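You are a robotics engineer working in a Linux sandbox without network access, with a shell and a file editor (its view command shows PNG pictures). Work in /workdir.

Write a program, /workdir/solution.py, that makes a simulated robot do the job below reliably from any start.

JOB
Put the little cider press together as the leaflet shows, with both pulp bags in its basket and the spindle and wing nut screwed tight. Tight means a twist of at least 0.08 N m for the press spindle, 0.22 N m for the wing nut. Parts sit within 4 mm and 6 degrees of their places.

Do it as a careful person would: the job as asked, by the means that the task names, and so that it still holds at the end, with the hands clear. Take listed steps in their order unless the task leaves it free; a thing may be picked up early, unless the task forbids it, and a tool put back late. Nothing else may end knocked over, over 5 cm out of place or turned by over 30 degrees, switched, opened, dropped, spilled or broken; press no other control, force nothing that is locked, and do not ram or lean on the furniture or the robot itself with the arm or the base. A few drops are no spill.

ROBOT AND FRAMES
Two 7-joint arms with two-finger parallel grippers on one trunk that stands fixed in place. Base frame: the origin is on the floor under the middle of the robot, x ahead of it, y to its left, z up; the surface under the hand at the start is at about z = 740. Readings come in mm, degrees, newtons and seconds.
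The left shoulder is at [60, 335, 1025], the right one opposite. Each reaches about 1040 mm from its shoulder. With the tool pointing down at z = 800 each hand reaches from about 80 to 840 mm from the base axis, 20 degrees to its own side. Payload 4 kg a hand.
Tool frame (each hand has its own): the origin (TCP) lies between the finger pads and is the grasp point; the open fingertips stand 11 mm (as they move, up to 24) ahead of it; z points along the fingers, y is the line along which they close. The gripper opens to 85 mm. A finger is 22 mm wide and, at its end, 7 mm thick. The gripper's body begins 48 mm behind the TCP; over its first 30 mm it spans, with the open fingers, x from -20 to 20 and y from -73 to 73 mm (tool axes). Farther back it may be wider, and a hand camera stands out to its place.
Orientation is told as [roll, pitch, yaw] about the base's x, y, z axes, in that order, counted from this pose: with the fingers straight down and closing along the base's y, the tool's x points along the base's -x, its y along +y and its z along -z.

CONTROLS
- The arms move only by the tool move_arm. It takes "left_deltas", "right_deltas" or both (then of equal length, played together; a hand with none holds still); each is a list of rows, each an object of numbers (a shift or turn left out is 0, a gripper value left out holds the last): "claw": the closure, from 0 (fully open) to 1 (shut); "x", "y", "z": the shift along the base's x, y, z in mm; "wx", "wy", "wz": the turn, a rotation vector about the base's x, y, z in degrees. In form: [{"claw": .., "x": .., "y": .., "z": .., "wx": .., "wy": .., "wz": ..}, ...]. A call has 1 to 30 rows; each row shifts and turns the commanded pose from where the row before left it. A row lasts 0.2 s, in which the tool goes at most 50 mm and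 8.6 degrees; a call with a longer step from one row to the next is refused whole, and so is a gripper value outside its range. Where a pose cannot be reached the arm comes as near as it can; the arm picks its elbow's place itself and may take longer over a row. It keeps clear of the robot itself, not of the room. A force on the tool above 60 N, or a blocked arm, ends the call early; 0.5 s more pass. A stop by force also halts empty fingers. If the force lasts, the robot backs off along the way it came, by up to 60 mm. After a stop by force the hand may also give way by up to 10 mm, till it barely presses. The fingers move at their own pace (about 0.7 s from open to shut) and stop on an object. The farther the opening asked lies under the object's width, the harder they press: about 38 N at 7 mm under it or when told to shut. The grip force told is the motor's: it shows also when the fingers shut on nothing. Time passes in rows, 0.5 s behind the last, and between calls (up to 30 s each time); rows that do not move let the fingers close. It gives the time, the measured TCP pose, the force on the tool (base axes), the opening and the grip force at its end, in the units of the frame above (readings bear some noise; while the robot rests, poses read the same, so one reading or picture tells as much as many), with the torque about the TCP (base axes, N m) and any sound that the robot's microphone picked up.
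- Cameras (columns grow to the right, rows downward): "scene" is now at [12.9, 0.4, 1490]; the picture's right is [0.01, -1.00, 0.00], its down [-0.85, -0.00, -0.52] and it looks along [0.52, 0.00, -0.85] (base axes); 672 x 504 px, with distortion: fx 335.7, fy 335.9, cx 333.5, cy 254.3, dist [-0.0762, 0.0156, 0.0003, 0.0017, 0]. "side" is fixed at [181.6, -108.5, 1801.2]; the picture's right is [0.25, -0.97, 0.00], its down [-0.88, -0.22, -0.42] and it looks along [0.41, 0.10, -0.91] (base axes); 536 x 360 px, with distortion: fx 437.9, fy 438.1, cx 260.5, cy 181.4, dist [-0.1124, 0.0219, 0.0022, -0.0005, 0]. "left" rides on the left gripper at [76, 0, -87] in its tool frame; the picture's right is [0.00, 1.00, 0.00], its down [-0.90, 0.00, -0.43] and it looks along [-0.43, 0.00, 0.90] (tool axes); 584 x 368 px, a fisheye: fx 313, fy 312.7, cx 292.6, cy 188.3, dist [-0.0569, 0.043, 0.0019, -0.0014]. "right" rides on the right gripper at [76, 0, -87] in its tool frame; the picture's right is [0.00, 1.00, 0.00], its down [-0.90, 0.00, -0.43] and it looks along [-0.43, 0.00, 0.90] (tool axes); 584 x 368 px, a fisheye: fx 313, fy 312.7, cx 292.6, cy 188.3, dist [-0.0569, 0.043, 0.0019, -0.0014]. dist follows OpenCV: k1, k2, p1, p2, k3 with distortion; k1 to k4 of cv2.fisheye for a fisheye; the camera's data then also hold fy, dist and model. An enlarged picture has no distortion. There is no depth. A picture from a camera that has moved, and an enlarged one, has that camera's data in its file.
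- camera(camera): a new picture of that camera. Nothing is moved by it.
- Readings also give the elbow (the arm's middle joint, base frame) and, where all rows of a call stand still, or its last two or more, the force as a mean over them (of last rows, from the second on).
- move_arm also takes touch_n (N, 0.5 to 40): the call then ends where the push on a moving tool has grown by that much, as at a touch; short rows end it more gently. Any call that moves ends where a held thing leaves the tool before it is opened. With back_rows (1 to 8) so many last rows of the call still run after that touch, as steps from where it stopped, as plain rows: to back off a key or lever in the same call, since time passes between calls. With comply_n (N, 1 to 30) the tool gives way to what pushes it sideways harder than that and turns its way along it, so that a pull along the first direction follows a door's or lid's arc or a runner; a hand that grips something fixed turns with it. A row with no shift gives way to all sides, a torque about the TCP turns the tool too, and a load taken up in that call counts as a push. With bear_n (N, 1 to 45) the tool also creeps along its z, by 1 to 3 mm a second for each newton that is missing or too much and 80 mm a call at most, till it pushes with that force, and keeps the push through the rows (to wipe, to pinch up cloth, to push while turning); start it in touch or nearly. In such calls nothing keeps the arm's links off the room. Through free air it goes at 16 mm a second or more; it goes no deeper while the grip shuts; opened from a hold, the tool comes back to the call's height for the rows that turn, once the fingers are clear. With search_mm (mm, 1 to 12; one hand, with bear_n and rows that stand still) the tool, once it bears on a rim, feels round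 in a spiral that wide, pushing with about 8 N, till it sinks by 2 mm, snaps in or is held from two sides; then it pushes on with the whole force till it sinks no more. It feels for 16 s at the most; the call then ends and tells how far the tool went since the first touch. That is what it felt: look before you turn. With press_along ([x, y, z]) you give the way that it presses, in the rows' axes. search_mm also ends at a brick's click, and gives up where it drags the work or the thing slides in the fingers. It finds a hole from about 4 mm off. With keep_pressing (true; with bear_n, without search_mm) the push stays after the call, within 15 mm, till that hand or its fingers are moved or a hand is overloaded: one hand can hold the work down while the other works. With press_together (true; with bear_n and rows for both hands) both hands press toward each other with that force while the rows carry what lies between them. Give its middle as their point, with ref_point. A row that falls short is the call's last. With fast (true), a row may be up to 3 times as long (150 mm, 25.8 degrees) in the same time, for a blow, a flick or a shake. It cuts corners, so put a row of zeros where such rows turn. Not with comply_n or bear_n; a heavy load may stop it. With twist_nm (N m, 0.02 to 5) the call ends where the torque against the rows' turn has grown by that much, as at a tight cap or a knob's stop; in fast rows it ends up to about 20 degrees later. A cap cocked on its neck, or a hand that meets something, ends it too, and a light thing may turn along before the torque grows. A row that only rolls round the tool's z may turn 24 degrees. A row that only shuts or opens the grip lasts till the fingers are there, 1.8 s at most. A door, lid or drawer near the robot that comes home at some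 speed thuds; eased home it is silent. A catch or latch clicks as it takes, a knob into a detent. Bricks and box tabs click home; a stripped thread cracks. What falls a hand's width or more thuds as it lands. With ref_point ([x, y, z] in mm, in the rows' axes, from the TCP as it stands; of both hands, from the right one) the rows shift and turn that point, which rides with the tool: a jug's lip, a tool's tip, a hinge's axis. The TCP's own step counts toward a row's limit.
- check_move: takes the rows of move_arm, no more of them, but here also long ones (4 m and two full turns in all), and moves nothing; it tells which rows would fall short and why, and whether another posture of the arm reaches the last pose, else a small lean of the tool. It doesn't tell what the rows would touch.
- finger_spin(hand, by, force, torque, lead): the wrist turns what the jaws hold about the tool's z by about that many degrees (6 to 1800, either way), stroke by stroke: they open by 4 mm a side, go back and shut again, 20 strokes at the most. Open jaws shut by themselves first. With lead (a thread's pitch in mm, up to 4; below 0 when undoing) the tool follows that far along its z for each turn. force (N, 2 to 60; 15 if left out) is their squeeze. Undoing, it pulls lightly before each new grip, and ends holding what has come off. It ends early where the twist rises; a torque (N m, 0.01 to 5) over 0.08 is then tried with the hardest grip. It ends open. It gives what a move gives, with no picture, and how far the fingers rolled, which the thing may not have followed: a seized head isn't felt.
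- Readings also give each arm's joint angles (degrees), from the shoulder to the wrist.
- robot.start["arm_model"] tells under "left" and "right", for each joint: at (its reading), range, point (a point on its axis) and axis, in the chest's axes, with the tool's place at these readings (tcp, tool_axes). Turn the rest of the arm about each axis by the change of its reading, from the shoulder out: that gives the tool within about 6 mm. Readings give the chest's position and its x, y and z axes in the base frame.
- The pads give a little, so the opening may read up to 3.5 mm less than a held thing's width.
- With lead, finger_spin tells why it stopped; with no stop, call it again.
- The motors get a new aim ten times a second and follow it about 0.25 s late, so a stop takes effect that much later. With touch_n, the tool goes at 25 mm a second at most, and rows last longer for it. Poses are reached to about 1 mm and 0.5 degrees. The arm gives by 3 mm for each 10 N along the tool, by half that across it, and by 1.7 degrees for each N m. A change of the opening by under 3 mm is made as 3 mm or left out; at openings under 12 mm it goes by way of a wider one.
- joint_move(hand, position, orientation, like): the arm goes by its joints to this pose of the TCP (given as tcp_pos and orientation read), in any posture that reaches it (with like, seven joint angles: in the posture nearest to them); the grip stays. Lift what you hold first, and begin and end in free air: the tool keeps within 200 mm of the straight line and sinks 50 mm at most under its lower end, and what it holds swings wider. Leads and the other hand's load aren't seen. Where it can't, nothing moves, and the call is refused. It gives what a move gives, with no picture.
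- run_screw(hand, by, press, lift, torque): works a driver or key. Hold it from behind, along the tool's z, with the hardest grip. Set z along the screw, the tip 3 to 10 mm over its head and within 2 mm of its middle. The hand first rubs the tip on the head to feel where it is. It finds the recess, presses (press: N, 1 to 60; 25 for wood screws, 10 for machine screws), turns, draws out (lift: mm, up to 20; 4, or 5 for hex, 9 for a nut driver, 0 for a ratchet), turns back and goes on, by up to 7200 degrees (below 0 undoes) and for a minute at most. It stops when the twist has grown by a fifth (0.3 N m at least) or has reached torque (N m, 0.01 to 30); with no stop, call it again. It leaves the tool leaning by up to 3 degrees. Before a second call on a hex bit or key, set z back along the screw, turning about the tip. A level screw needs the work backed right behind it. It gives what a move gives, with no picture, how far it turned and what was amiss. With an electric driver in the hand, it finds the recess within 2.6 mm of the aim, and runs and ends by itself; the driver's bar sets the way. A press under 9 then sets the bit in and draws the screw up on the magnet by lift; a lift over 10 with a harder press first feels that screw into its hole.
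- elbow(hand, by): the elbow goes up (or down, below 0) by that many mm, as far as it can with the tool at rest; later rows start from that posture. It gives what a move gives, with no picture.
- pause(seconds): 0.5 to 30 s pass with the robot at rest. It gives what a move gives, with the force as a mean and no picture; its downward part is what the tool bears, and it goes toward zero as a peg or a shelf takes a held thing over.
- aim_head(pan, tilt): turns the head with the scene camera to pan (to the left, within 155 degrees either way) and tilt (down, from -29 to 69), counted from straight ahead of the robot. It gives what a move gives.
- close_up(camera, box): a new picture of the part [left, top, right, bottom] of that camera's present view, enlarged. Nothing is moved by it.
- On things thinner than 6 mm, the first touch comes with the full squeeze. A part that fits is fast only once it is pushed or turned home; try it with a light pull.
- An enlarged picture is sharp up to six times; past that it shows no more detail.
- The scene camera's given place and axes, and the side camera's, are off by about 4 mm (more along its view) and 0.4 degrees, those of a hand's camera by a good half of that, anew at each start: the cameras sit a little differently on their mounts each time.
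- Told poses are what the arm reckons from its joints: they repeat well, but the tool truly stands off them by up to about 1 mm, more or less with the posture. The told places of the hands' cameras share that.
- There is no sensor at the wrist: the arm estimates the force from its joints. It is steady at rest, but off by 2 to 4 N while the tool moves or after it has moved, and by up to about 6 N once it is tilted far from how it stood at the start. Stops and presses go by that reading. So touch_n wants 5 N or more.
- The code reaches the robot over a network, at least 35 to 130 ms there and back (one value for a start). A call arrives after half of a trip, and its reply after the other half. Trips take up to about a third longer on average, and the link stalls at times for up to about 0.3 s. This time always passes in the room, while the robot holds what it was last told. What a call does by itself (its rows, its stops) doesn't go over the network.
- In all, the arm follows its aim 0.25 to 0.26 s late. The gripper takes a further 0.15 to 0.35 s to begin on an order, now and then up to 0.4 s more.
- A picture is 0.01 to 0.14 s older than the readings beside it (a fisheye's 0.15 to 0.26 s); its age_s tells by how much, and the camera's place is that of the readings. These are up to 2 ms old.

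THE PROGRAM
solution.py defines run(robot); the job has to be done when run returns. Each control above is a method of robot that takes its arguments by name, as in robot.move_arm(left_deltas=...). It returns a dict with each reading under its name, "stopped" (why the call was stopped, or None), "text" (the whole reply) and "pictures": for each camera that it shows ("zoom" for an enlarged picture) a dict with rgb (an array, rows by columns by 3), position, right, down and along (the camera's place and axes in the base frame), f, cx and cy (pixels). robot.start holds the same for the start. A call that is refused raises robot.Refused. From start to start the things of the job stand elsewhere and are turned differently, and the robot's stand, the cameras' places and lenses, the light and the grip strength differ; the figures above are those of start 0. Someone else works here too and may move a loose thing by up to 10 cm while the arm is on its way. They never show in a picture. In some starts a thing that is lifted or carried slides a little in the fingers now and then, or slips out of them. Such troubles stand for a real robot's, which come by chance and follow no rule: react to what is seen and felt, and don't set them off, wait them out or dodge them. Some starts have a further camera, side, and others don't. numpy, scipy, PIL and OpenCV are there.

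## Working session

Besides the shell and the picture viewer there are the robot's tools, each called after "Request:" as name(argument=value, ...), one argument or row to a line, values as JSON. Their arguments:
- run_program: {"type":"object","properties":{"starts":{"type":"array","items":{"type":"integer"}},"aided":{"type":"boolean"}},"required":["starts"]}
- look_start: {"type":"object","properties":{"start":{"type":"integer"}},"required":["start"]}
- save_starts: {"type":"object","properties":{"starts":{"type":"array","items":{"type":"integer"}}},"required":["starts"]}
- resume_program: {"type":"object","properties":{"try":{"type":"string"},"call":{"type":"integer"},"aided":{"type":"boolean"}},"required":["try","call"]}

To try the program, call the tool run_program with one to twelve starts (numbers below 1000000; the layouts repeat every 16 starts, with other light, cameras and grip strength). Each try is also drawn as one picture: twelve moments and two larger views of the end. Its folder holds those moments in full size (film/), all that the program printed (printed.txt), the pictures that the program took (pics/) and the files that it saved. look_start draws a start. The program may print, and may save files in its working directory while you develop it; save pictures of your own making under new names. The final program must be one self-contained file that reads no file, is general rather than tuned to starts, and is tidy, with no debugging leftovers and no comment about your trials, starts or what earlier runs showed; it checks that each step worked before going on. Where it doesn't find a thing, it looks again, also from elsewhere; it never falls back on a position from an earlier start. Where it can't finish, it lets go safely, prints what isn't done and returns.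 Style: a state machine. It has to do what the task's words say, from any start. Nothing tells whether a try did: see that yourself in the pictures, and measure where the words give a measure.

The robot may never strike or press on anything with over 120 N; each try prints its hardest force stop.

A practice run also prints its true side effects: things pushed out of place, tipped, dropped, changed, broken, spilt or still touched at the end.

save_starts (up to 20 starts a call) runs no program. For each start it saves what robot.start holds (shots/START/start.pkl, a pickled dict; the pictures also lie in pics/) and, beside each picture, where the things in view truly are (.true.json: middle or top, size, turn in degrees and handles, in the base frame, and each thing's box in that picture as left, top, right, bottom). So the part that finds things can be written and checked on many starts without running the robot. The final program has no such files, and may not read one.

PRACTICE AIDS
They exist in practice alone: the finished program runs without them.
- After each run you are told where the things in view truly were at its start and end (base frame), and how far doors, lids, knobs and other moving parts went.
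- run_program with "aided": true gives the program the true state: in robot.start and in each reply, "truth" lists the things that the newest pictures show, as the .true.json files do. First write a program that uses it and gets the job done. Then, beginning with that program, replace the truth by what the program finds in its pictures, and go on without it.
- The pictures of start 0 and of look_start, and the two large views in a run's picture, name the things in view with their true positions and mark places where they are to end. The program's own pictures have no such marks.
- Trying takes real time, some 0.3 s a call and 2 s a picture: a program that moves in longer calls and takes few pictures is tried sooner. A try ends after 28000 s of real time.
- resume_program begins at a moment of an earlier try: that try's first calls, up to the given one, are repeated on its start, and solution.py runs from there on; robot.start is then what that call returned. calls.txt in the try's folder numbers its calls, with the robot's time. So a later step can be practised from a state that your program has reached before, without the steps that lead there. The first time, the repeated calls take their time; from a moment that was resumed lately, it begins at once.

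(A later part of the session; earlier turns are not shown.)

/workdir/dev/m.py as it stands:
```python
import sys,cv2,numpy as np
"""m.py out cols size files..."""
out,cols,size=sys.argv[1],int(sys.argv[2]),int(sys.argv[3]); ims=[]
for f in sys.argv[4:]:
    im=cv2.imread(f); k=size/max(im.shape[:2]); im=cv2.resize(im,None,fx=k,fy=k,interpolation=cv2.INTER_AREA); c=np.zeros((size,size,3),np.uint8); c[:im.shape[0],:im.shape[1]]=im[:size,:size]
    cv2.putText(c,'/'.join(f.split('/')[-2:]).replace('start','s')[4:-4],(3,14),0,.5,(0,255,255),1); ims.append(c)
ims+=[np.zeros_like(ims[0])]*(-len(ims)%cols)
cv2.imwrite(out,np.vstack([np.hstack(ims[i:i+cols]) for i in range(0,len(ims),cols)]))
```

Request:
run_program(
  starts=[48,49,50,51,53,54,55,57,58,59,62,63],
  aided=true,
)

```text
start 48: the program ran to its end; ended at 1704 s after 932 calls; force stops 0; side effects: none; picture: runs/029_start48/film.png
truly, at the start (base frame, mm): cider press pan middle [533.0, -9.0, 767.0], turned -172.0 degrees; oak stave middle [466.0, 335.0, 805.0], turned -90.0 degrees; oak stave middle [466.0, 285.0, 805.0], turned -90.0 degrees; oak stave middle [466.0, 235.0, 805.0], turned -90.0 degrees; oak stave middle [466.0, 185.0, 805.0], turned -90.0 degrees; oak stave middle [521.0, 335.0, 805.0], turned -90.0 degrees; oak stave middle [521.0, 285.0, 805.0], turned -90.0 degrees; oak stave middle [521.0, 235.0, 805.0], turned -90.0 degrees; oak stave middle [521.0, 185.0, 805.0], turned -90.0 degrees; basket hoop middle [703.0, 282.0, 749.0], turned 2.0 degrees; pulp bag middle [735.0, -206.0, 792.0], turned -134.0 degrees; half round board middle [675.0, -489.0, 753.0], turned -102.0 degrees; pressing block middle [785.0, -353.0, 752.0], turned 101.0 degrees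; pulp bag middle [732.0, -28.0, 792.0], turned -151.0 degrees; half round board middle [452.0, -209.0, 753.0], turned -155.0 degrees; pressing block middle [600.0, -198.0, 752.0], turned 102.0 degrees
truly, at the end (base frame, mm): cider press pan middle [533.0, -9.0, 767.0], turned -172.0 degrees; oak stave middle [482.0, -7.0, 835.0], turned -104.0 degrees; oak stave middle [488.0, -48.0, 835.0], turned -59.0 degrees; oak stave middle [521.0, -74.0, 835.0], turned 165.0 degrees; oak stave middle [589.0, -34.0, 835.0], turned -104.0 degrees; oak stave middle [507.0, 27.0, 835.0], turned -149.0 degrees; oak stave middle [549.0, 33.0, 835.0], turned 166.0 degrees; oak stave middle [582.0, 8.0, 835.0], turned -59.0 degrees; oak stave middle [563.0, -68.0, 835.0], turned -149.0 degrees; basket hoop middle [536.0, -21.0, 887.0], turned -18.0 degrees; pulp bag middle [508.0, -22.0, 828.0], turned -173.0 degrees; half round board middle [512.0, -24.0, 893.0], turned -173.0 degrees; pressing block middle [533.0, -1.0, 904.0], turned -172.0 degrees; pulp bag middle [561.0, -22.0, 828.0], turned 3.0 degrees; half round board middle [561.0, -18.0, 893.0], turned 8.0 degrees; pressing block middle [539.0, -43.0, 904.0], turned 7.0 degrees
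#932 The press is put together.
#932 pan (537.4 -20.8 740.7 yaw -171.9 tilt 0.0) calls 932 t 1703.1 real 2779

start 49: the program ran to its end; ended at 1809 s after 970 calls; force stops 0; side effects: none; picture: runs/029_start49/film.png
truly, at the start (base frame, mm): cider press pan middle [501.0, 170.0, 767.0], turned -92.0 degrees; oak stave middle [416.0, 485.0, 805.0], turned -90.0 degrees; oak stave middle [416.0, 435.0, 805.0], turned -90.0 degrees; oak stave middle [416.0, 385.0, 805.0], turned -90.0 degrees; oak stave middle [416.0, 335.0, 805.0], turned -90.0 degrees; oak stave middle [471.0, 485.0, 805.0], turned -90.0 degrees; oak stave middle [471.0, 435.0, 805.0], turned -90.0 degrees; oak stave middle [471.0, 385.0, 805.0], turned -90.0 degrees; oak stave middle [471.0, 335.0, 805.0], turned -90.0 degrees; basket hoop middle [658.0, 445.0, 749.0], turned 171.0 degrees; pulp bag middle [662.0, 91.0, 792.0], turned 8.0 degrees; half round board middle [597.0, -298.0, 753.0], turned 49.0 degrees; pressing block middle [448.0, -201.0, 752.0], turned 91.0 degrees; pulp bag middle [638.0, -57.0, 792.0], turned 150.0 degrees; half round board middle [501.0, 17.0, 753.0], turned -79.0 degrees; pressing block middle [402.0, -11.0, 752.0], turned 76.0 degrees
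truly, at the end (base frame, mm): cider press pan middle [501.0, 170.0, 767.0], turned -92.0 degrees; oak stave middle [564.0, 148.0, 835.0], turned -115.0 degrees; oak stave middle [462.0, 150.0, 835.0], turned -69.0 degrees; oak stave middle [494.0, 221.0, 835.0], turned -159.0 degrees; oak stave middle [536.0, 221.0, 835.0], turned -24.0 degrees; oak stave middle [565.0, 189.0, 835.0], turned -69.0 degrees; oak stave middle [463.0, 192.0, 835.0], turned -114.0 degrees; oak stave middle [491.0, 120.0, 835.0], turned -24.0 degrees; oak stave middle [533.0, 118.0, 835.0], turned -159.0 degrees; basket hoop middle [513.0, 171.0, 887.0], turned 171.0 degrees; pulp bag middle [510.0, 143.0, 828.0], turned -95.0 degrees; half round board middle [514.0, 196.0, 893.0], turned 88.0 degrees; pressing block middle [493.0, 173.0, 904.0], turned 86.0 degrees; pulp bag middle [519.0, 196.0, 828.0], turned 83.0 degrees; half round board middle [513.0, 145.0, 893.0], turned -91.0 degrees; pressing block middle [535.0, 171.0, 904.0], turned 87.0 degrees
#244 Trouble while the robot puts the part into its seat: the pan is not where it was.
#263 Trouble while the robot puts the part into its seat: the pan is not where it was.
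#282 Trouble while the robot puts the part into its seat: the pan is not where it was.
#301 Trouble while the robot puts the part into its seat: the pan is not where it was.
#970 The press is put together.
#970 pan (514.2 173.7 739.8 yaw -92.4 tilt 0.0) calls 970 t 1808.7 real 3056

start 50: the program ran to its end; ended at 1171 s after 614 calls; force stops 0; side effects: none; picture: runs/029_start50/film.png
truly, at the start (base frame, mm): cider press pan middle [701.0, 79.0, 767.0], turned 82.0 degrees; oak stave middle [515.0, 385.0, 805.0], turned -90.0 degrees; oak stave middle [515.0, 335.0, 805.0], turned -90.0 degrees; oak stave middle [515.0, 285.0, 805.0], turned -90.0 degrees; oak stave middle [515.0, 235.0, 805.0], turned -90.0 degrees; oak stave middle [570.0, 385.0, 805.0], turned -90.0 degrees; oak stave middle [570.0, 335.0, 805.0], turned -90.0 degrees; oak stave middle [570.0, 285.0, 805.0], turned -90.0 degrees; oak stave middle [570.0, 235.0, 805.0], turned -90.0 degrees; basket hoop middle [695.0, 393.0, 749.0], turned -97.0 degrees; pulp bag middle [834.0, -113.0, 792.0], turned 175.0 degrees; half round board middle [721.0, -109.0, 753.0], turned -72.0 degrees; pressing block middle [715.0, -341.0, 752.0], turned 45.0 degrees; pulp bag middle [704.0, -425.0, 792.0], turned -73.0 degrees; half round board middle [530.0, -319.0, 753.0], turned 65.0 degrees; pressing block middle [639.0, -182.0, 752.0], turned 84.0 degrees
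truly, at the end (base frame, mm): cider press pan middle [656.0, 85.0, 767.0], turned 82.0 degrees; oak stave middle [591.0, 73.0, 835.0], turned -75.0 degrees; oak stave middle [630.0, 140.0, 835.0], turned -165.0 degrees; oak stave middle [658.0, 34.0, 835.0], turned -165.0 degrees; oak stave middle [691.0, 59.0, 835.0], turned -120.0 degrees; oak stave middle [596.0, 114.0, 835.0], turned -120.0 degrees; oak stave middle [616.0, 39.0, 835.0], turned -31.0 degrees; oak stave middle [671.0, 134.0, 835.0], turned -30.0 degrees; oak stave middle [697.0, 101.0, 835.0], turned -75.0 degrees; basket hoop middle [643.0, 86.0, 888.0], turned -106.0 degrees; pulp bag middle [829.0, -75.0, 758.0], turned -38.0 degrees; half round board middle [717.0, -111.0, 753.0], turned -70.0 degrees; pressing block middle [715.0, -341.0, 752.0], turned 45.0 degrees; pulp bag middle [636.0, 61.0, 828.0], turned -102.0 degrees; half round board middle [530.0, -319.0, 753.0], turned 65.0 degrees; pressing block middle [639.0, -182.0, 752.0], turned 84.0 degrees
#479 Trouble while the robot sets the part down within the builder's reach: something lies where the pulp bag was to go.
#517 Trouble while the robot sets the part down within the builder's reach: something lies where the pulp bag was to go.
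#558 Trouble while the robot sets the part down within the builder's reach: something lies where the pulp bag was to go.
#598 Trouble while the robot sets the part down within the builder's reach: something lies where the pulp bag was to go.
#614 Trouble while the robot takes the part: the pulp bag is not where it was seen.
#614 pan (642.6 86.0 739.4 yaw 82.3 tilt 0.0) calls 614 t 1171.4 real 1718

start 51: the program ran to its end; ended at 1518 s after 877 calls; force stops 0; side effects: none; picture: runs/029_start51/film.png
truly, at the start (base frame, mm): cider press pan middle [501.0, 101.0, 767.0], turned 165.0 degrees; oak stave middle [416.0, 435.0, 805.0], turned -90.0 degrees; oak stave middle [416.0, 385.0, 805.0], turned -90.0 degrees; oak stave middle [416.0, 335.0, 805.0], turned -90.0 degrees; oak stave middle [416.0, 285.0, 805.0], turned -90.0 degrees; oak stave middle [471.0, 435.0, 805.0], turned -90.0 degrees; oak stave middle [471.0, 385.0, 805.0], turned -90.0 degrees; oak stave middle [471.0, 335.0, 805.0], turned -90.0 degrees; oak stave middle [471.0, 285.0, 805.0], turned -90.0 degrees; basket hoop middle [626.0, 478.0, 749.0], turned 7.0 degrees; pulp bag middle [783.0, -140.0, 792.0], turned 146.0 degrees; half round board middle [421.0, -377.0, 753.0], turned 80.0 degrees; pressing block middle [693.0, -288.0, 752.0], turned 68.0 degrees; pulp bag middle [649.0, -117.0, 792.0], turned -29.0 degrees; half round board middle [470.0, -273.0, 753.0], turned -135.0 degrees; pressing block middle [598.0, -300.0, 752.0], turned -55.0 degrees
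truly, at the end (base frame, mm): cider press pan middle [501.0, 101.0, 767.0], turned 165.0 degrees; oak stave middle [542.0, 57.0, 835.0], turned -127.0 degrees; oak stave middle [444.0, 82.0, 835.0], turned -82.0 degrees; oak stave middle [490.0, 144.0, 835.0], turned -172.0 degrees; oak stave middle [505.0, 35.0, 835.0], turned -172.0 degrees; oak stave middle [552.0, 97.0, 835.0], turned -82.0 degrees; oak stave middle [454.0, 123.0, 835.0], turned -127.0 degrees; oak stave middle [465.0, 46.0, 835.0], turned -37.0 degrees; oak stave middle [531.0, 134.0, 835.0], turned -37.0 degrees; basket hoop middle [497.0, 90.0, 888.0], turned -36.0 degrees; pulp bag middle [473.0, 101.0, 828.0], turned 160.0 degrees; half round board middle [474.0, 95.0, 893.0], turned 166.0 degrees; pressing block middle [502.0, 110.0, 904.0], turned -15.0 degrees; pulp bag middle [523.0, 86.0, 828.0], turned -15.0 degrees; half round board middle [521.0, 83.0, 893.0], turned -14.0 degrees; pressing block middle [492.0, 68.0, 904.0], turned -14.0 degrees
#213 Trouble while the robot puts the part into its seat: the pan is not where it was.
#233 Trouble while the robot puts the part into its seat: the pan is not where it was.
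#671 Trouble while the robot sets the part down within the builder's reach: the block has left the fingers.
#692 Trouble while the robot takes the part: the fingers did not get the block.
#877 Trouble while the robot screws the wing nut tight: the left arm fell short.
#877 pan (499.5 89.6 739.5 yaw 165.2 tilt 0.0) calls 877 t 1518.4 real 2408

start 53: the program ran to its end; ended at 560 s after 320 calls; force stops 0; side effects: cp stave1 is still touched; picture: runs/029_start53/film.png
truly, at the start (base frame, mm): cider press pan middle [485.0, 108.0, 767.0], turned -90.0 degrees; oak stave middle [366.0, 485.0, 805.0], turned -90.0 degrees; oak stave middle [366.0, 435.0, 805.0], turned -90.0 degrees; oak stave middle [366.0, 385.0, 805.0], turned -90.0 degrees; oak stave middle [366.0, 335.0, 805.0], turned -90.0 degrees; oak stave middle [421.0, 485.0, 805.0], turned -90.0 degrees; oak stave middle [421.0, 435.0, 805.0], turned -90.0 degrees; oak stave middle [421.0, 385.0, 805.0], turned -90.0 degrees; oak stave middle [421.0, 335.0, 805.0], turned -90.0 degrees; basket hoop middle [608.0, 456.0, 749.0], turned 94.0 degrees; pulp bag middle [571.0, -47.0, 792.0], turned 122.0 degrees; half round board middle [314.0, 166.0, 753.0], turned -6.0 degrees; pressing block middle [404.0, -135.0, 752.0], turned 99.0 degrees; pulp bag middle [441.0, -265.0, 792.0], turned -179.0 degrees; half round board middle [618.0, -341.0, 753.0], turned 15.0 degrees; pressing block middle [674.0, -91.0, 752.0], turned -55.0 degrees
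truly, at the end (base frame, mm): cider press pan middle [485.0, 108.0, 767.0], turned -90.0 degrees; oak stave middle [547.0, 129.0, 835.0], turned -67.0 degrees; oak stave middle [449.0, 127.0, 881.0], turned -112.0 degrees; oak stave middle [446.0, 87.0, 835.0], turned -68.0 degrees; oak stave middle [518.0, 57.0, 835.0], turned -157.0 degrees; oak stave middle [476.0, 57.0, 835.0], turned 158.0 degrees; oak stave middle [475.0, 158.0, 835.0], turned -158.0 degrees; oak stave middle [518.0, 159.0, 835.0], turned -22.0 degrees; oak stave middle [548.0, 87.0, 835.0], turned -112.0 degrees; basket hoop middle [608.0, 456.0, 749.0], turned 94.0 degrees; pulp bag middle [571.0, -47.0, 792.0], turned 122.0 degrees; half round board middle [314.0, 166.0, 753.0], turned -6.0 degrees; pressing block middle [404.0, -135.0, 752.0], turned 99.0 degrees; pulp bag middle [441.0, -265.0, 792.0], turned -179.0 degrees; half round board middle [618.0, -341.0, 753.0], turned 15.0 degrees; pressing block middle [674.0, -91.0, 752.0], turned -55.0 degrees
#244 Trouble while the robot puts the part into its seat: the pan is not where it was.
#263 Trouble while the robot puts the part into its seat: the pan is not where it was.
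#282 Trouble while the robot puts the part into its seat: the pan is not where it was.
#301 Trouble while the robot puts the part into its seat: the pan is not where it was.
#320 Trouble while the robot puts the part into its seat: the pan is not where it was.
#320 pan (497.0 106.7 740.4 yaw -89.6 tilt 0.0) calls 320 t 559.4 real 862

start 54: the program ran to its end; ended at 1157 s after 606 calls; force stops 0; side effects: cp board1 is still touched; picture: runs/029_start54/film.png
truly, at the start (base frame, mm): cider press pan middle [604.0, 163.0, 767.0], turned 95.0 degrees; oak stave middle [466.0, 485.0, 805.0], turned -90.0 degrees; oak stave middle [466.0, 435.0, 805.0], turned -90.0 degrees; oak stave middle [466.0, 385.0, 805.0], turned -90.0 degrees; oak stave middle [466.0, 335.0, 805.0], turned -90.0 degrees; oak stave middle [521.0, 485.0, 805.0], turned -90.0 degrees; oak stave middle [521.0, 435.0, 805.0], turned -90.0 degrees; oak stave middle [521.0, 385.0, 805.0], turned -90.0 degrees; oak stave middle [521.0, 335.0, 805.0], turned -90.0 degrees; basket hoop middle [722.0, 420.0, 749.0], turned -98.0 degrees; pulp bag middle [740.0, -6.0, 792.0], turned 27.0 degrees; half round board middle [628.0, -57.0, 753.0], turned -123.0 degrees; pressing block middle [523.0, -21.0, 752.0], turned 97.0 degrees; pulp bag middle [466.0, -261.0, 792.0], turned -41.0 degrees; half round board middle [440.0, -77.0, 753.0], turned 90.0 degrees; pressing block middle [444.0, -146.0, 752.0], turned 21.0 degrees
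truly, at the end (base frame, mm): cider press pan middle [604.0, 163.0, 767.0], turned 95.0 degrees; oak stave middle [644.0, 146.0, 835.0], turned -108.0 degrees; oak stave middle [640.0, 186.0, 835.0], turned -63.0 degrees; oak stave middle [539.0, 178.0, 835.0], turned -107.0 degrees; oak stave middle [608.0, 213.0, 835.0], turned -18.0 degrees; oak stave middle [617.0, 113.0, 835.0], turned -152.0 degrees; oak stave middle [575.0, 108.0, 835.0], turned -17.0 degrees; oak stave middle [567.0, 210.0, 835.0], turned -153.0 degrees; oak stave middle [542.0, 136.0, 835.0], turned -62.0 degrees; basket hoop middle [590.0, 159.0, 888.0], turned -124.0 degrees; pulp bag middle [595.0, 188.0, 828.0], turned 89.0 degrees; half round board middle [591.0, 133.0, 893.0], turned -87.0 degrees; pressing block middle [523.0, -21.0, 752.0], turned 97.0 degrees; pulp bag middle [591.0, 135.0, 828.0], turned -90.0 degrees; half round board middle [630.0, 287.0, 1159.0], turned -108.0 degrees; pressing block middle [444.0, -146.0, 752.0], turned 21.0 degrees
#431 Trouble while the robot sets the part down within the builder's reach: something lies where the pulp bag was to go.
#590 Trouble while the robot puts the part into its seat: the pan is not where it was.
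#604 Trouble while the robot takes a close look at the pan: the pan is not where it was seen.
#605 Trouble while the robot looks over the table: the left hand has no free way.
#606 Trouble while the robot looks over the table: the left hand has no free way.
#606 pan (592.2 164.5 740.5 yaw 93.9 tilt 0.0) calls 606 t 1156.6 real 1782

start 55: the program ran to its end; ended at 1746 s after 957 calls; force stops 0; side effects: none; picture: runs/029_start55/film.png
truly, at the start (base frame, mm): cider press pan middle [671.0, 78.0, 767.0], turned 1.0 degrees; oak stave middle [466.0, 385.0, 805.0], turned -90.0 degrees; oak stave middle [466.0, 335.0, 805.0], turned -90.0 degrees; oak stave middle [466.0, 285.0, 805.0], turned -90.0 degrees; oak stave middle [466.0, 235.0, 805.0], turned -90.0 degrees; oak stave middle [521.0, 385.0, 805.0], turned -90.0 degrees; oak stave middle [521.0, 335.0, 805.0], turned -90.0 degrees; oak stave middle [521.0, 285.0, 805.0], turned -90.0 degrees; oak stave middle [521.0, 235.0, 805.0], turned -90.0 degrees; basket hoop middle [658.0, 348.0, 749.0], turned 27.0 degrees; pulp bag middle [726.0, -123.0, 792.0], turned 116.0 degrees; half round board middle [484.0, -154.0, 753.0], turned -1.0 degrees; pressing block middle [656.0, -400.0, 752.0], turned 132.0 degrees; pulp bag middle [464.0, -335.0, 792.0], turned -176.0 degrees; half round board middle [464.0, -23.0, 753.0], turned 166.0 degrees; pressing block middle [715.0, -268.0, 752.0], turned 123.0 degrees
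truly, at the end (base frame, mm): cider press pan middle [641.0, 74.0, 767.0], turned 2.0 degrees; oak stave middle [691.0, 109.0, 835.0], turned -66.0 degrees; oak stave middle [618.0, 136.0, 835.0], turned -156.0 degrees; oak stave middle [660.0, 138.0, 835.0], turned -21.0 degrees; oak stave middle [692.0, 66.0, 835.0], turned -110.0 degrees; oak stave middle [622.0, 35.0, 835.0], turned -21.0 degrees; oak stave middle [589.0, 105.0, 835.0], turned -111.0 degrees; oak stave middle [591.0, 63.0, 835.0], turned -66.0 degrees; oak stave middle [664.0, 35.0, 835.0], turned -156.0 degrees; basket hoop middle [641.0, 86.0, 887.0], turned -25.0 degrees; pulp bag middle [615.0, 89.0, 828.0], turned 179.0 degrees; half round board middle [666.0, 86.0, 893.0], turned 2.0 degrees; pressing block middle [641.0, 107.0, 904.0], turned -178.0 degrees; pulp bag middle [667.0, 84.0, 828.0], turned 0.0 degrees; half round board middle [616.0, 84.0, 893.0], turned -178.0 degrees; pressing block middle [642.0, 64.0, 904.0], turned -178.0 degrees
#309 Trouble while the robot puts the part into its seat: the hoop has left the fingers.
#727 Trouble while the robot puts the part into its seat: the washer has left the fingers.
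#957 The press is put together.
#957 pan (642.8 86.2 740.3 yaw 2.1 tilt 0.0) calls 957 t 1745.3 real 2900

start 57: the program ran to its end; ended at 526 s after 299 calls; force stops 0; side effects: cp stave0 is still touched; picture: runs/029_start57/film.png
truly, at the start (base frame, mm): cider press pan middle [622.0, 63.0, 767.0], turned -12.0 degrees; oak stave middle [466.0, 385.0, 805.0], turned -90.0 degrees; oak stave middle [466.0, 335.0, 805.0], turned -90.0 degrees; oak stave middle [466.0, 285.0, 805.0], turned -90.0 degrees; oak stave middle [466.0, 235.0, 805.0], turned -90.0 degrees; oak stave middle [521.0, 385.0, 805.0], turned -90.0 degrees; oak stave middle [521.0, 335.0, 805.0], turned -90.0 degrees; oak stave middle [521.0, 285.0, 805.0], turned -90.0 degrees; oak stave middle [521.0, 235.0, 805.0], turned -90.0 degrees; basket hoop middle [684.0, 411.0, 749.0], turned 56.0 degrees; pulp bag middle [647.0, -216.0, 792.0], turned 115.0 degrees; half round board middle [427.0, -193.0, 753.0], turned 180.0 degrees; pressing block middle [741.0, -234.0, 752.0], turned 160.0 degrees; pulp bag middle [773.0, -71.0, 792.0], turned 2.0 degrees; half round board middle [508.0, -325.0, 753.0], turned -85.0 degrees; pressing block middle [525.0, -210.0, 752.0], turned 30.0 degrees
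truly, at the end (base frame, mm): cider press pan middle [622.0, 63.0, 767.0], turned -12.0 degrees; oak stave middle [573.0, 67.0, 884.0], turned -79.0 degrees; oak stave middle [593.0, 30.0, 835.0], turned -35.0 degrees; oak stave middle [634.0, 20.0, 835.0], turned -170.0 degrees; oak stave middle [669.0, 43.0, 835.0], turned -125.0 degrees; oak stave middle [521.0, 385.0, 805.0], turned -90.0 degrees; oak stave middle [614.0, 129.0, 835.0], turned -170.0 degrees; oak stave middle [656.0, 120.0, 835.0], turned -35.0 degrees; oak stave middle [678.0, 84.0, 835.0], turned -79.0 degrees; basket hoop middle [684.0, 411.0, 749.0], turned 56.0 degrees; pulp bag middle [647.0, -216.0, 792.0], turned 115.0 degrees; half round board middle [427.0, -193.0, 753.0], turned 180.0 degrees; pressing block middle [741.0, -234.0, 752.0], turned 160.0 degrees; pulp bag middle [773.0, -71.0, 792.0], turned 2.0 degrees; half round board middle [508.0, -325.0, 753.0], turned -85.0 degrees; pressing block middle [525.0, -210.0, 752.0], turned 30.0 degrees
#219 Trouble while the robot puts the part into its seat: the pan is not where it was.
#239 Trouble while the robot puts the part into its seat: the pan is not where it was.
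#259 Trouble while the robot puts the part into its seat: the pan is not where it was.
#279 Trouble while the robot puts the part into its seat: the pan is not where it was.
#299 Trouble while the robot puts the part into its seat: the pan is not where it was.
#299 pan (624.3 74.7 739.5 yaw -12.8 tilt 0.0) calls 299 t 525.6 real 818

start 58: the program ran to its end; ended at 1558 s after 809 calls; force stops 0; side effects: none; picture: runs/029_start58/film.png
truly, at the start (base frame, mm): cider press pan middle [494.0, 161.0, 767.0], turned 79.0 degrees; oak stave middle [416.0, 485.0, 805.0], turned -90.0 degrees; oak stave middle [416.0, 435.0, 805.0], turned -90.0 degrees; oak stave middle [416.0, 385.0, 805.0], turned -90.0 degrees; oak stave middle [416.0, 335.0, 805.0], turned -90.0 degrees; oak stave middle [471.0, 485.0, 805.0], turned -90.0 degrees; oak stave middle [471.0, 435.0, 805.0], turned -90.0 degrees; oak stave middle [471.0, 385.0, 805.0], turned -90.0 degrees; oak stave middle [471.0, 335.0, 805.0], turned -90.0 degrees; basket hoop middle [655.0, 489.0, 749.0], turned -127.0 degrees; pulp bag middle [687.0, 25.0, 792.0], turned 6.0 degrees; half round board middle [573.0, -92.0, 753.0], turned 43.0 degrees; pressing block middle [447.0, -205.0, 752.0], turned 74.0 degrees; pulp bag middle [335.0, -112.0, 792.0], turned 158.0 degrees; half round board middle [728.0, -145.0, 753.0], turned -160.0 degrees; pressing block middle [432.0, -44.0, 752.0], turned 2.0 degrees
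truly, at the end (base frame, mm): cider press pan middle [494.0, 161.0, 767.0], turned 79.0 degrees; oak stave middle [528.0, 133.0, 835.0], turned -124.0 degrees; oak stave middle [428.0, 152.0, 835.0], turned -78.0 degrees; oak stave middle [471.0, 217.0, 835.0], turned -169.0 degrees; oak stave middle [513.0, 209.0, 835.0], turned -34.0 degrees; oak stave middle [536.0, 174.0, 835.0], turned -79.0 degrees; oak stave middle [436.0, 193.0, 835.0], turned -123.0 degrees; oak stave middle [452.0, 117.0, 835.0], turned -33.0 degrees; oak stave middle [493.0, 110.0, 835.0], turned -169.0 degrees; basket hoop middle [483.0, 164.0, 887.0], turned -140.0 degrees; pulp bag middle [491.0, 187.0, 828.0], turned 76.0 degrees; half round board middle [478.0, 140.0, 893.0], turned -102.0 degrees; pressing block middle [505.0, 159.0, 904.0], turned 77.0 degrees; pulp bag middle [479.0, 137.0, 828.0], turned -100.0 degrees; half round board middle [488.0, 189.0, 893.0], turned 77.0 degrees; pressing block middle [463.0, 170.0, 904.0], turned 78.0 degrees
#809 The press is put together.
#809 pan (482.3 165.0 740.8 yaw 78.7 tilt 0.0) calls 809 t 1556.8 real 2649

start 59: the program ran to its end; ended at 1569 s after 883 calls; force stops 0; side effects: none; picture: runs/029_start59/film.png
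truly, at the start (base frame, mm): cider press pan middle [610.0, 199.0, 767.0], turned 115.0 degrees; oak stave middle [515.0, 535.0, 805.0], turned -90.0 degrees; oak stave middle [515.0, 485.0, 805.0], turned -90.0 degrees; oak stave middle [515.0, 435.0, 805.0], turned -90.0 degrees; oak stave middle [515.0, 385.0, 805.0], turned -90.0 degrees; oak stave middle [570.0, 535.0, 805.0], turned -90.0 degrees; oak stave middle [570.0, 485.0, 805.0], turned -90.0 degrees; oak stave middle [570.0, 435.0, 805.0], turned -90.0 degrees; oak stave middle [570.0, 385.0, 805.0], turned -90.0 degrees; basket hoop middle [735.0, 487.0, 749.0], turned -167.0 degrees; pulp bag middle [799.0, 138.0, 792.0], turned -145.0 degrees; half round board middle [471.0, -2.0, 753.0], turned 152.0 degrees; pressing block middle [466.0, -162.0, 752.0], turned 30.0 degrees; pulp bag middle [576.0, -37.0, 792.0], turned -117.0 degrees; half round board middle [511.0, -298.0, 753.0], turned -54.0 degrees; pressing block middle [709.0, -231.0, 752.0], turned 84.0 degrees
truly, at the end (base frame, mm): cider press pan middle [610.0, 199.0, 767.0], turned 114.0 degrees; oak stave middle [637.0, 234.0, 835.0], turned -43.0 degrees; oak stave middle [597.0, 249.0, 835.0], turned -178.0 degrees; oak stave middle [544.0, 192.0, 835.0], turned -89.0 degrees; oak stave middle [639.0, 157.0, 835.0], turned -133.0 degrees; oak stave middle [601.0, 139.0, 835.0], turned -178.0 degrees; oak stave middle [562.0, 154.0, 835.0], turned -42.0 degrees; oak stave middle [559.0, 231.0, 835.0], turned -133.0 degrees; oak stave middle [654.0, 196.0, 835.0], turned -88.0 degrees; basket hoop middle [599.0, 194.0, 887.0], turned 160.0 degrees; pulp bag middle [591.0, 219.0, 828.0], turned 112.0 degrees; half round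 board middle [609.0, 171.0, 893.0], turned -65.0 degrees; pressing block middle [619.0, 203.0, 904.0], turned 115.0 degrees; pulp bag middle [607.0, 170.0, 828.0], turned -66.0 degrees; half round board middle [588.0, 217.0, 893.0], turned 115.0 degrees; pressing block middle [580.0, 185.0, 904.0], turned 114.0 degrees
#883 The press is put together.
#883 pan (599.8 193.8 740.0 yaw -110.1 tilt 0.0) calls 883 t 1568.2 real 2636

start 62: the program ran to its end; ended at 873 s after 433 calls; force stops 0; side effects: none; picture: runs/029_start62/film.png
truly, at the start (base frame, mm): cider press pan middle [596.0, 66.0, 767.0], turned -83.0 degrees; oak stave middle [515.0, 385.0, 805.0], turned -90.0 degrees; oak stave middle [515.0, 335.0, 805.0], turned -90.0 degrees; oak stave middle [515.0, 285.0, 805.0], turned -90.0 degrees; oak stave middle [515.0, 235.0, 805.0], turned -90.0 degrees; oak stave middle [570.0, 385.0, 805.0], turned -90.0 degrees; oak stave middle [570.0, 335.0, 805.0], turned -90.0 degrees; oak stave middle [570.0, 285.0, 805.0], turned -90.0 degrees; oak stave middle [570.0, 235.0, 805.0], turned -90.0 degrees; basket hoop middle [757.0, 449.0, 749.0], turned 97.0 degrees; pulp bag middle [794.0, 40.0, 792.0], turned 32.0 degrees; half round board middle [541.0, -124.0, 753.0], turned -69.0 degrees; pressing block middle [797.0, -162.0, 752.0], turned 17.0 degrees; pulp bag middle [736.0, -299.0, 792.0], turned -18.0 degrees; half round board middle [582.0, -222.0, 753.0], turned -94.0 degrees; pressing block middle [742.0, -66.0, 752.0], turned -88.0 degrees
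truly, at the end (base frame, mm): cider press pan middle [596.0, 66.0, 767.0], turned -83.0 degrees; oak stave middle [656.0, 95.0, 835.0], turned -60.0 degrees; oak stave middle [581.0, 115.0, 835.0], turned -151.0 degrees; oak stave middle [622.0, 121.0, 835.0], turned -15.0 degrees; oak stave middle [662.0, 53.0, 835.0], turned -106.0 degrees; oak stave middle [594.0, 14.0, 835.0], turned 164.0 degrees; oak stave middle [555.0, 82.0, 835.0], turned -105.0 degrees; oak stave middle [560.0, 40.0, 835.0], turned -59.0 degrees; oak stave middle [635.0, 20.0, 835.0], turned -150.0 degrees; basket hoop middle [608.0, 68.0, 887.0], turned 106.0 degrees; pulp bag middle [612.0, 41.0, 828.0], turned -84.0 degrees; half round board middle [541.0, -124.0, 753.0], turned -69.0 degrees; pressing block middle [797.0, -162.0, 752.0], turned 17.0 degrees; pulp bag middle [736.0, -299.0, 792.0], turned -18.0 degrees; half round board middle [582.0, -222.0, 753.0], turned -94.0 degrees; pressing block middle [742.0, -66.0, 752.0], turned -88.0 degrees
#385 Trouble while the robot chooses the next part and the way to take it: no hand can take the pulp bag.
#397 Trouble while the robot chooses the next part and the way to take it: no hand can take the pulp bag.
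#409 Trouble while the robot chooses the next part and the way to take it: no hand can take the pulp bag.
#421 Trouble while the robot chooses the next part and the way to take it: no hand can take the pulp bag.
#433 Trouble while the robot chooses the next part and the way to take it: no hand can take the pulp bag.
#433 pan (608.6 66.8 740.2 yaw -82.1 tilt 0.0) calls 433 t 872.8 real 1391

start 63: the program ran to its end; ended at 1577 s after 886 calls; force stops 0; side effects: none; picture: runs/029_start63/film.png
truly, at the start (base frame, mm): cider press pan middle [496.0, 189.0, 767.0], turned -1.0 degrees; oak stave middle [466.0, 485.0, 805.0], turned -90.0 degrees; oak stave middle [466.0, 435.0, 805.0], turned -90.0 degrees; oak stave middle [466.0, 385.0, 805.0], turned -90.0 degrees; oak stave middle [466.0, 335.0, 805.0], turned -90.0 degrees; oak stave middle [521.0, 485.0, 805.0], turned -90.0 degrees; oak stave middle [521.0, 435.0, 805.0], turned -90.0 degrees; oak stave middle [521.0, 385.0, 805.0], turned -90.0 degrees; oak stave middle [521.0, 335.0, 805.0], turned -90.0 degrees; basket hoop middle [671.0, 477.0, 749.0], turned 26.0 degrees; pulp bag middle [653.0, -107.0, 792.0], turned 166.0 degrees; half round board middle [699.0, 138.0, 753.0], turned 83.0 degrees; pressing block middle [587.0, -198.0, 752.0], turned 121.0 degrees; pulp bag middle [453.0, -183.0, 792.0], turned -147.0 degrees; half round board middle [644.0, -310.0, 753.0], turned -106.0 degrees; pressing block middle [553.0, 14.0, 752.0], turned -25.0 degrees
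truly, at the end (base frame, mm): cider press pan middle [496.0, 189.0, 767.0], turned -1.0 degrees; oak stave middle [547.0, 179.0, 835.0], turned -113.0 degrees; oak stave middle [445.0, 181.0, 835.0], turned -68.0 degrees; oak stave middle [476.0, 252.0, 835.0], turned -158.0 degrees; oak stave middle [516.0, 149.0, 835.0], turned -158.0 degrees; oak stave middle [547.0, 221.0, 835.0], turned -68.0 degrees; oak stave middle [446.0, 223.0, 835.0], turned -113.0 degrees; oak stave middle [475.0, 150.0, 835.0], turned -23.0 degrees; oak stave middle [518.0, 251.0, 835.0], turned -23.0 degrees; basket hoop middle [497.0, 200.0, 887.0], turned -6.0 degrees; pulp bag middle [469.0, 203.0, 828.0], turned 180.0 degrees; half round board middle [521.0, 200.0, 893.0], turned -1.0 degrees; pressing block middle [497.0, 222.0, 904.0], turned 179.0 degrees; pulp bag middle [522.0, 197.0, 828.0], turned -3.0 degrees; half round board middle [472.0, 201.0, 893.0], turned 179.0 degrees; pressing block middle [496.0, 179.0, 904.0], turned -1.0 degrees
#632 Trouble while the robot takes the part: the washer is not where it was seen.
#886 The press is put together.
#886 pan (499.2 200.5 739.5 yaw -0.9 tilt 0.0) calls 886 t 1576.2 real 2651
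```

```bash
cd /workdir; for s in 48 49 51 55 58 59 63; do echo "== $s"; grep -E "twist|screw_nut" runs/029_start$s/log.txt | tail -5 | cut -c1-170; done; grep -h -i "sound\|crack\|thud" runs/029_start*/log.txt | cut -c1-260; grep -h "seated pulp\|SQUARE" runs/029_start*/log.txt | cut -c1-150 | sed 's/tilt.*//; s/seated pulp bag//'
```

```text
== 48
      #898 twist T[0.05, 0.14, -0.09] z956.0
      #902 screw_nut [0.5, -0.3, 1.0] [-0.0, 0.0, 0.4] q0.91
      #908 twist T[0.16, 0.16, -0.07] z956.2
      #912 screw_nut [0.4, -0.3, 0.1] [-0.0, 0.0, 0.3] q0.88
      #919 twist T[-0.05, 0.32, -0.04] z954.8
== 49
      #944 twist T[0.16, -0.2, 0.11] z954.9
      #945 twist T[-0.14, -0.28, 0.21] z954.4
      #946 twist T[-0.18, -0.49, 0.22] z954.2
      #950 screw_nut [-0.0, 0.0, -0.2] [0.0, 0.0, 3.3] q0.85
      #957 twist T[0.07, -0.4, 0.02] z952.0
== 51
      #855 twist T[0.29, 0.24, 0.33] z963.7
      #859 screw_nut [0.2, 0.1, -0.2] [0.0, 0.0, 0.1] q0.92
      #863 twist T[0.23, 0.21, 0.18] z963.1
      #867 screw_nut [0.1, -0.5, -1.1] [0.0, -0.0, -0.0] q0.95
      #874 twist T[0.23, 0.49, 0.21] z961.6
== 55
      #924 twist T[0.25, -0.23, 0.16] z954.9
      #928 screw_nut [-0.2, 0.4, 0.9] [0.0, 0.0, -0.1] q0.92
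      #935 twist T[0.09, 0.01, 0.09] z953.7
      #939 screw_nut [-0.5, 0.3, 0.3] [-0.0, 0.0, 0.3] q0.92
      #944 twist T[-0.25, -0.07, -0.03] z953.2
== 58
      #777 screw_nut [-0.1, -0.3, 0.4] [-0.0, -0.0, 0.1] q0.90
      #784 twist T[-0.13, 0.12, 0.11] z955.3
      #785 twist T[0.33, -0.06, -0.04] z953.4
      #789 screw_nut [0.1, -0.2, 2.9] [-0.0, -0.0, -0.3] q0.47
      #796 twist T[-0.19, -0.09, 0.07] z955.1
== 59
      #854 screw_nut [1.0, 0.1, 0.2] [0.0, -0.0, -0.0] q0.89
      #860 twist T[-0.58, 0.28, 0.19] z954.7
      #861 twist T[0.08, 0.18, 0.47] z954.2
      #865 screw_nut [-0.5, 0.2, 0.3] [-0.0, 0.0, 0.2] q0.89
      #870 twist T[-0.33, -0.19, 0.0] z953.4
== 63
      #855 screw_nut [-0.0, 0.0, -0.5] [0.0, 0.0, -0.1] q0.91
      #862 twist T[0.06, 0.32, 0.06] z955.8
      #863 twist T[0.26, 0.12, 0.08] z955.1
      #867 screw_nut [0.2, -0.3, -0.0] [0.0, -0.0, 0.1] q0.89
      #873 twist T[0.26, 0.19, 0.0] z954.4
      #387  [1.3, -2.9, 0.2] [-0.2, -1.5, -6.7] q0.78 TRUE-est [-3.2, -6.3, -0.7] yaw -7 
#387 t783 r1219 SQUARE_BAG 
      #402  [0.7, -1.4, -0.1] [0.4, -0.8, -5.7] q0.87 TRUE-est [-3.2, -6.3, -0.7] yaw -6 
#402 t805 r1251 SQUARE_BAG 
      #416  [0.8, -1.5, -0.1] [0.4, -0.8, -5.5] q0.84 TRUE-est [-2.2, -6.4, -0.7] yaw -6 
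#416 t826 r1281 SQUARE_BAG 
      #428  [0.7, -1.6, 0.5] [0.4, -0.7, -5.2] q0.89 TRUE-est [-2.1, -5.4, -0.7] yaw -5 
#428 t846 r1310 SQUARE_BAG 
      #440  [1.0, -1.2, 0.7] [0.3, -0.5, -5.1] q0.85 TRUE-est [-2.1, -5.4, -0.7] yaw -5 
      #483  [-0.8, -2.8, -0.2] [-1.0, 0.9, -5.1] q0.85 TRUE-est [1.3, -3.5, -0.7] yaw -3 
#483 t932 r1437 SQUARE_BAG 
      #495  [0.0, -0.9, 1.1] [-0.3, 0.1, -0.6] q0.94 TRUE-est [1.3, -3.5, -0.7] yaw -0 
      #445  [0.6, -2.4, -0.6] [0.5, 0.0, -9.5] q0.93 TRUE-est [2.5, -4.2, 0.2] yaw -9 
#445 t939 r1556 SQUARE_BAG 
      #460  [1.3, -3.0, -0.0] [0.1, 0.2, -6.3] q0.91 TRUE-est [3.5, -5.2, 0.2] yaw -5 
#460 t961 r1580 SQUARE_BAG 
      #472  [1.0, -3.1, 0.3] [-0.1, 0.2, -5.8] q0.93 TRUE-est [2.5, -5.2, 0.2] yaw -5 
#472 t980 r1603 SQUARE_BAG 
      #484  [0.8, -2.7, 0.6] [-0.1, 0.3, -5.6] q0.92 TRUE-est [2.5, -4.2, 0.2] yaw -4 
#484 t999 r1627 SQUARE_BAG 
      #497  [0.1, -2.6, 0.4] [0.1, 0.4, -4.6] q0.92 TRUE-est [2.5, -4.2, 0.2] yaw -4 
      #522  [-1.9, -8.0, 0.8] [0.4, -0.0, -11.4] q0.90 TRUE-est [-2.5, -6.0, 0.2] yaw -11 
#522 t1056 r1701 SQUARE_BAG 
      #537  [-0.9, -6.3, -0.3] [1.2, 0.0, -8.8] q0.89 TRUE-est [-2.5, -6.0, 0.2] yaw -9 
#537 t1078 r1729 SQUARE_BAG 
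      #549  [-1.7, -6.8, 0.4] [0.8, 0.0, -8.3] q0.91 TRUE-est [-2.5, -6.0, 0.2] yaw -8 
#549 t1097 r1757 SQUARE_BAG 
      #564  [-1.3, -5.9, -0.1] [1.0, -0.1, -7.9] q0.88 TRUE-est [-2.5, -5.0, 0.2] yaw -8 
#564 t1120 r1787 SQUARE_BAG 
      #579  [-1.6, -6.6, 0.3] [0.7, -0.2, -7.5] q0.90 TRUE-est [-2.5, -5.0, 0.2] yaw -7 
      #395  [1.3, -1.9, -0.7] [0.8, -0.9, -7.2] q0.84 TRUE-est [-1.3, -4.9, 0.6] yaw -7 
#395 t810 r1234 SQUARE_BAG 
      #410  [1.9, -1.6, -0.7] [0.9, -1.1, -5.4] q0.80 TRUE-est [-0.3, -4.8, 0.6] yaw -5 
#410 t831 r1263 SQUARE_BAG 
      #422  [-1.1, -3.5, 0.2] [0.1, 0.3, -5.4] q0.83 TRUE-est [-0.3, -4.8, 0.6] yaw -5 
#422 t850 r1289 SQUARE_BAG 
      #437  [1.8, -2.7, 0.5] [-0.3, -0.5, -6.2] q0.84 TRUE-est [-0.3, -4.8, 0.6] yaw -4 
#437 t872 r1319 SQUARE_BAG 
      #452  [1.3, -0.6, 0.6] [0.2, -0.2, -4.2] q0.87 TRUE-est [-0.3, -4.8, 0.6] yaw -4 
      #435  [0.2, -1.2, -0.6] [0.5, -0.3, -1.1] q0.76 TRUE-est [-4.0, 2.8, 0.5] yaw 3 
      #481  [-2.9, -8.4, 0.1] [-0.8, 1.4, -19.7] q0.84 TRUE-est [1.9, -5.6, 0.5] yaw -13 
#481 t933 r1495 SQUARE_BAG 
      #496  [0.5, -5.7, -0.2] [0.2, 0.3, -9.0] q0.86 TRUE-est [2.2, -6.6, 0.5] yaw -9 
#496 t954 r1529 SQUARE_BAG 
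      #511  [0.7, -5.0, 0.8] [0.3, 0.2, -8.0] q0.91 TRUE-est [1.2, -6.8, 0.5] yaw -8 
#511 t976 r1559 SQUARE_BAG 
      #522  [0.5, -5.5, 0.5] [0.4, 0.2, -7.5] q0.93 TRUE-est [1.2, -6.8, 0.5] yaw -7 
#522 t993 r1585 SQUARE_BAG 
      #537  [-0.8, -4.5, 0.3] [0.4, 0.3, -6.6] q0.88 TRUE-est [0.9, -5.9, 0.5] yaw -6 
      #389  [0.8, 0.3, 0.5] [0.5, -0.8, -4.8] q0.89 TRUE-est [-1.6, -5.2, -0.5] yaw -5 
#389 t811 r1233 SQUARE_BAG 
      #404  [0.6, 0.5, 0.2] [0.1, -0.8, -2.4] q0.90 TRUE-est [-1.6, -5.2, -0.5] yaw -2 
      #489  [-2.4, -6.2, 0.5] [0.4, -0.2, -8.8] q0.90 TRUE-est [-3.4, -4.0, -0.5] yaw -9 
#489 t961 r1452 SQUARE_BAG 
      #500  [-1.1, -4.0, 0.0] [0.4, -0.4, -6.4] q0.82 TRUE-est [-2.4, -4.1, -0.5] yaw -6 
#500 t980 r1480 SQUARE_BAG 
      #513  [-1.3, -6.1, 0.4] [0.4, -0.2, -6.4] q0.94 TRUE-est [-2.4, -4.1, -0.5] yaw -6 
#513 t1001 r1511 SQUARE_BAG 
      #528  [-1.3, -5.2, 0.2] [0.7, -0.1, -6.2] q0.95 TRUE-est [-2.4, -4.1, -0.5] yaw -6 
#528 t1023 r1542 SQUARE_BAG 
      #540  [-1.1, -5.9, 0.6] [0.3, -0.2, -5.9] q0.94 TRUE-est [-2.4, -4.1, -0.5] yaw -6 
      #448  [-1.5, -3.7, 0.8] [0.1, -0.3, -7.9] q0.94 TRUE-est [-3.3, -1.3, -0.3] yaw -7 
#448 t924 r1497 SQUARE_BAG 
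      #463  [-0.6, -2.1, -0.6] [0.9, -0.3, -1.8] q0.97 TRUE-est [-2.4, -2.3, -0.3] yaw -1 
      #508  [0.1, -0.8, 0.3] [0.0, -0.6, -6.8] q0.85 TRUE-est [-0.9, -4.4, -0.3] yaw -9 
#508 t1021 r1617 SQUARE_BAG 
      #520  [1.7, -1.6, 1.1] [-1.0, -0.8, -2.9] q0.90 TRUE-est [0.1, -4.4, -0.3] yaw -4 
      #358  [0.9, 3.9, -0.5] [1.2, -0.4, 0.1] q0.93 TRUE-est [-0.2, 1.4, -0.8] yaw 0 
      #403  [-2.4, -3.3, 0.2] [-0.1, -0.2, -7.4] q0.76 TRUE-est [-2.0, -4.6, -0.8] yaw -7 
#403 t844 r1311 SQUARE_BAG 
      #414  [-1.7, -1.9, 0.3] [0.2, -0.3, -4.3] q0.82 TRUE-est [-2.0, -4.6, -0.8] yaw -4 
#414 t862 r1341 SQUARE_BAG 
      #429  [-1.1, -1.7, 0.0] [0.1, -0.5, -3.9] q0.80 TRUE-est [-2.0, -4.6, -0.8] yaw -4 
#429 t885 r1373 SQUARE_BAG 
      #440  [-1.1, -1.4, -0.0] [-0.1, -0.7, -3.1] q0.81 TRUE-est [-2.2, -3.6, -0.8] yaw -3 
      #380  [1.6, -1.6, 0.2] [0.2, -0.7, -6.8] q0.91 TRUE-est [-2.4, -6.6, 0.0] yaw -7 
#380 t749 r1157 SQUARE_BAG 
      #391  [1.7, -0.1, 0.2] [0.5, -0.7, -3.5] q0.93 TRUE-est [-1.9, -5.7, 0.0] yaw -3 
#391 t766 r1179 SQUARE_BAG 
      #406  [1.3, 0.1, -0.3] [0.2, -0.6, -1.9] q0.94 TRUE-est [-1.5, -4.8, 0.0] yaw -2 
      #449  [-2.6, -1.6, 0.3] [0.1, 0.5, -7.9] q0.93 TRUE-est [-0.9, -2.4, 0.0] yaw -8 
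#449 t848 r1300 SQUARE_BAG 
      #464  [-1.0, -2.8, 0.5] [-0.1, 0.2, -3.3] q0.93 TRUE-est [-0.0, -2.8, 0.0] yaw -3 
      #385  [-0.0, 1.4, -0.2] [0.3, 0.5, -2.7] q0.98 TRUE-est [0.2, -0.9, -0.2] yaw -2 
      #367  [-1.4, -0.5, 0.3] [0.6, 0.0, -2.3] q0.95 TRUE-est [-3.0, -2.7, 0.5] yaw -2 
      #413  [0.0, 1.4, -1.1] [1.5, -0.2, -5.8] q0.91 TRUE-est [1.5, -2.8, 0.5] yaw -7 
#413 t802 r1235 SQUARE_BAG 
      #428  [0.1, -3.4, 0.2] [-0.7, 0.1, -5.1] q0.86 TRUE-est [1.5, -3.8, 0.5] yaw -2 
#428 t823 r1261 SQUARE_BAG 
      #443  [-0.2, -2.8, -0.1] [-0.5, 0.3, -4.3] q0.88 TRUE-est [1.5, -2.8, 0.5] yaw -1 
#443 t844 r1289 SQUARE_BAG 
      #454  [-0.5, 0.0, -0.4] [0.6, 0.3, -1.0] q0.91 TRUE-est [2.5, -2.8, 0.5] yaw -0 
```

```bash
cd /workdir; for s in 48 49 58 59; do echo "== $s"; awk '/SCREW_NUT/{f=1} f' runs/029_start$s/log.txt | grep -v "screw_nut" | tail -14 | cut -c1-170; done; grep -h "look_at_pan" runs/029_start*/log.txt | awk '{print $NF}' | sort | uniq -c | awk '{printf "%s:%s ",$2,$1}'; cd runs; python3 ../dev/m.py /tmp/m.png 3 500 029_start49/v0244_look_at_pan.png 029_start51/v0213_look_at_pan.png 029_start57/v0219_look_at_pan.png 029_start54/v0590_look_at_pan.png 029_start54/v060*_pan.png 029_start58/v0789_screw_nut.png
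```

```text
== 48
      #869 twist T[0.01, -0.08, -0.04] z959.1
      #880 twist T[-0.02, 0.03, 0.05] z957.8
      #889 twist T[-0.22, 0.23, 0.04] z956.6
      #898 twist T[0.05, 0.14, -0.09] z956.0
      #908 twist T[0.16, 0.16, -0.07] z956.2
      #919 twist T[-0.05, 0.32, -0.04] z954.8
      #919 stop[l] stopped in row 17 (left hand): the torque grew by  F[2.4, 0.3, -1.3] T[-0.05, 0.32, -0.04] z954.8 
#921 t1696 r2765 CHECK 
      #923 seated wing nut [-0.5, 0.0, 3.7] [-0.6, 0.5, 0.4] q0.51 
#923 t1697 r2768 SURVEY 
      survey pan 1.50
#932 t1703 r2779 FINISH 
The press is put together.
pan (537.4 -20.8 740.7 yaw -171.9 tilt 0.0) calls 932 t 1703.1 real 2779
== 49
      #922 twist T[-0.11, -0.42, 0.29] z955.8
      #933 twist T[0.01, -0.34, 0.1] z955.1
      #944 twist T[0.16, -0.2, 0.11] z954.9
      #945 twist T[-0.14, -0.28, 0.21] z954.4
      #946 twist T[-0.18, -0.49, 0.22] z954.2
      #957 twist T[0.07, -0.4, 0.02] z952.0
      #957 stop[l] stopped in row 12 (left hand): the torque grew by  F[-2.7, -1.1, 2.1] T[0.07, -0.4, 0.02] z952.0 
#959 t1802 r3043 CHECK 
      #961 seated wing nut [1.6, -0.3, 2.2] [-0.4, 0.7, -1.2] q0.48 
#961 t1803 r3045 SURVEY 
      survey pan 1.51
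#970 t1809 r3056 FINISH 
The press is put together.
pan (514.2 173.7 739.8 yaw -92.4 tilt 0.0) calls 970 t 1808.7 real 3056
== 58
      #771 twist T[-0.14, 0.1, 0.07] z955.7
      #772 twist T[-0.04, 0.01, 0.16] z955.2
      #773 twist T[0.12, -0.21, 0.15] z955.2
      #784 twist T[-0.13, 0.12, 0.11] z955.3
      #785 twist T[0.33, -0.06, -0.04] z953.4
      #796 twist T[-0.19, -0.09, 0.07] z955.1
      #796 stop[l] stopped in row 11 (left hand): the torque grew by  F[-1.7, -0.4, 0.6] T[-0.19, -0.09, 0.07] z955.1 
#798 t1550 r2636 CHECK 
      #800 seated wing nut [-0.1, -0.3, 1.4] [-0.1, -0.2, -1.4] q0.45 
#800 t1551 r2638 SURVEY 
      survey pan 1.74
#809 t1557 r2649 FINISH 
The press is put together.
pan (482.3 165.0 740.8 yaw 78.7 tilt 0.0) calls 809 t 1556.8 real 2649
== 59
      #828 twist T[0.03, 0.29, 0.21] z957.2
      #839 twist T[-0.17, 0.08, 0.24] z954.9
      #850 twist T[-0.42, -0.15, 0.19] z956.1
      #860 twist T[-0.58, 0.28, 0.19] z954.7
      #861 twist T[0.08, 0.18, 0.47] z954.2
      #870 twist T[-0.33, -0.19, 0.0] z953.4
      #870 stop[l] stopped in row 21 (left hand): the torque grew by  F[-1.0, 2.7, 1.9] T[-0.33, -0.19, 0.0] z953.4 
#872 t1562 r2624 CHECK 
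      #874 seated wing nut [0.2, 0.4, 1.7] [0.2, -0.7, -0.9] q0.57 
#874 t1563 r2626 SURVEY 
      survey pan 1.26
#883 t1568 r2636 FINISH 
The press is put together.
pan (599.8 193.8 740.0 yaw -110.1 tilt 0.0) calls 883 t 1568.2 real 2636
q0.22:1 q0.30:1 q0.35:2 q0.36:3 q0.37:1 q0.38:5 q0.39:4 q0.41:2 q0.42:4 q0.43:1 q0.44:1 q0.45:1 q0.47:2 q0.48:3 q0.49:1 q0.50:3 q0.51:4 q0.52:3 q0.53:2 q0.54:3 q0.55:3 q0.56:1 q0.57:2 q0.58:3 q0.59:3 q0.60:1 q0.61:3 q0.62:1 q0.63:6 q0.64:4 q0.65:4 q0.66:4 q0.67:5 q0.68:4 q0.69:5 q0.70:9 q0.71:2 q0.72:7 q0.73:5 q0.74:4 q0.75:6 q0.76:5 q0.77:6 q0.78:4 q0.79:2 q0.80:1 q0.81:3 q0.82:8 q0.83:3 q0.84:4 q0.85:1 q0.86:4 q0.87:4 q0.88:4 q0.89:1 q0.90:6 q0.92:1 q0.93:3 q0.95:2 q0.96:2 
```

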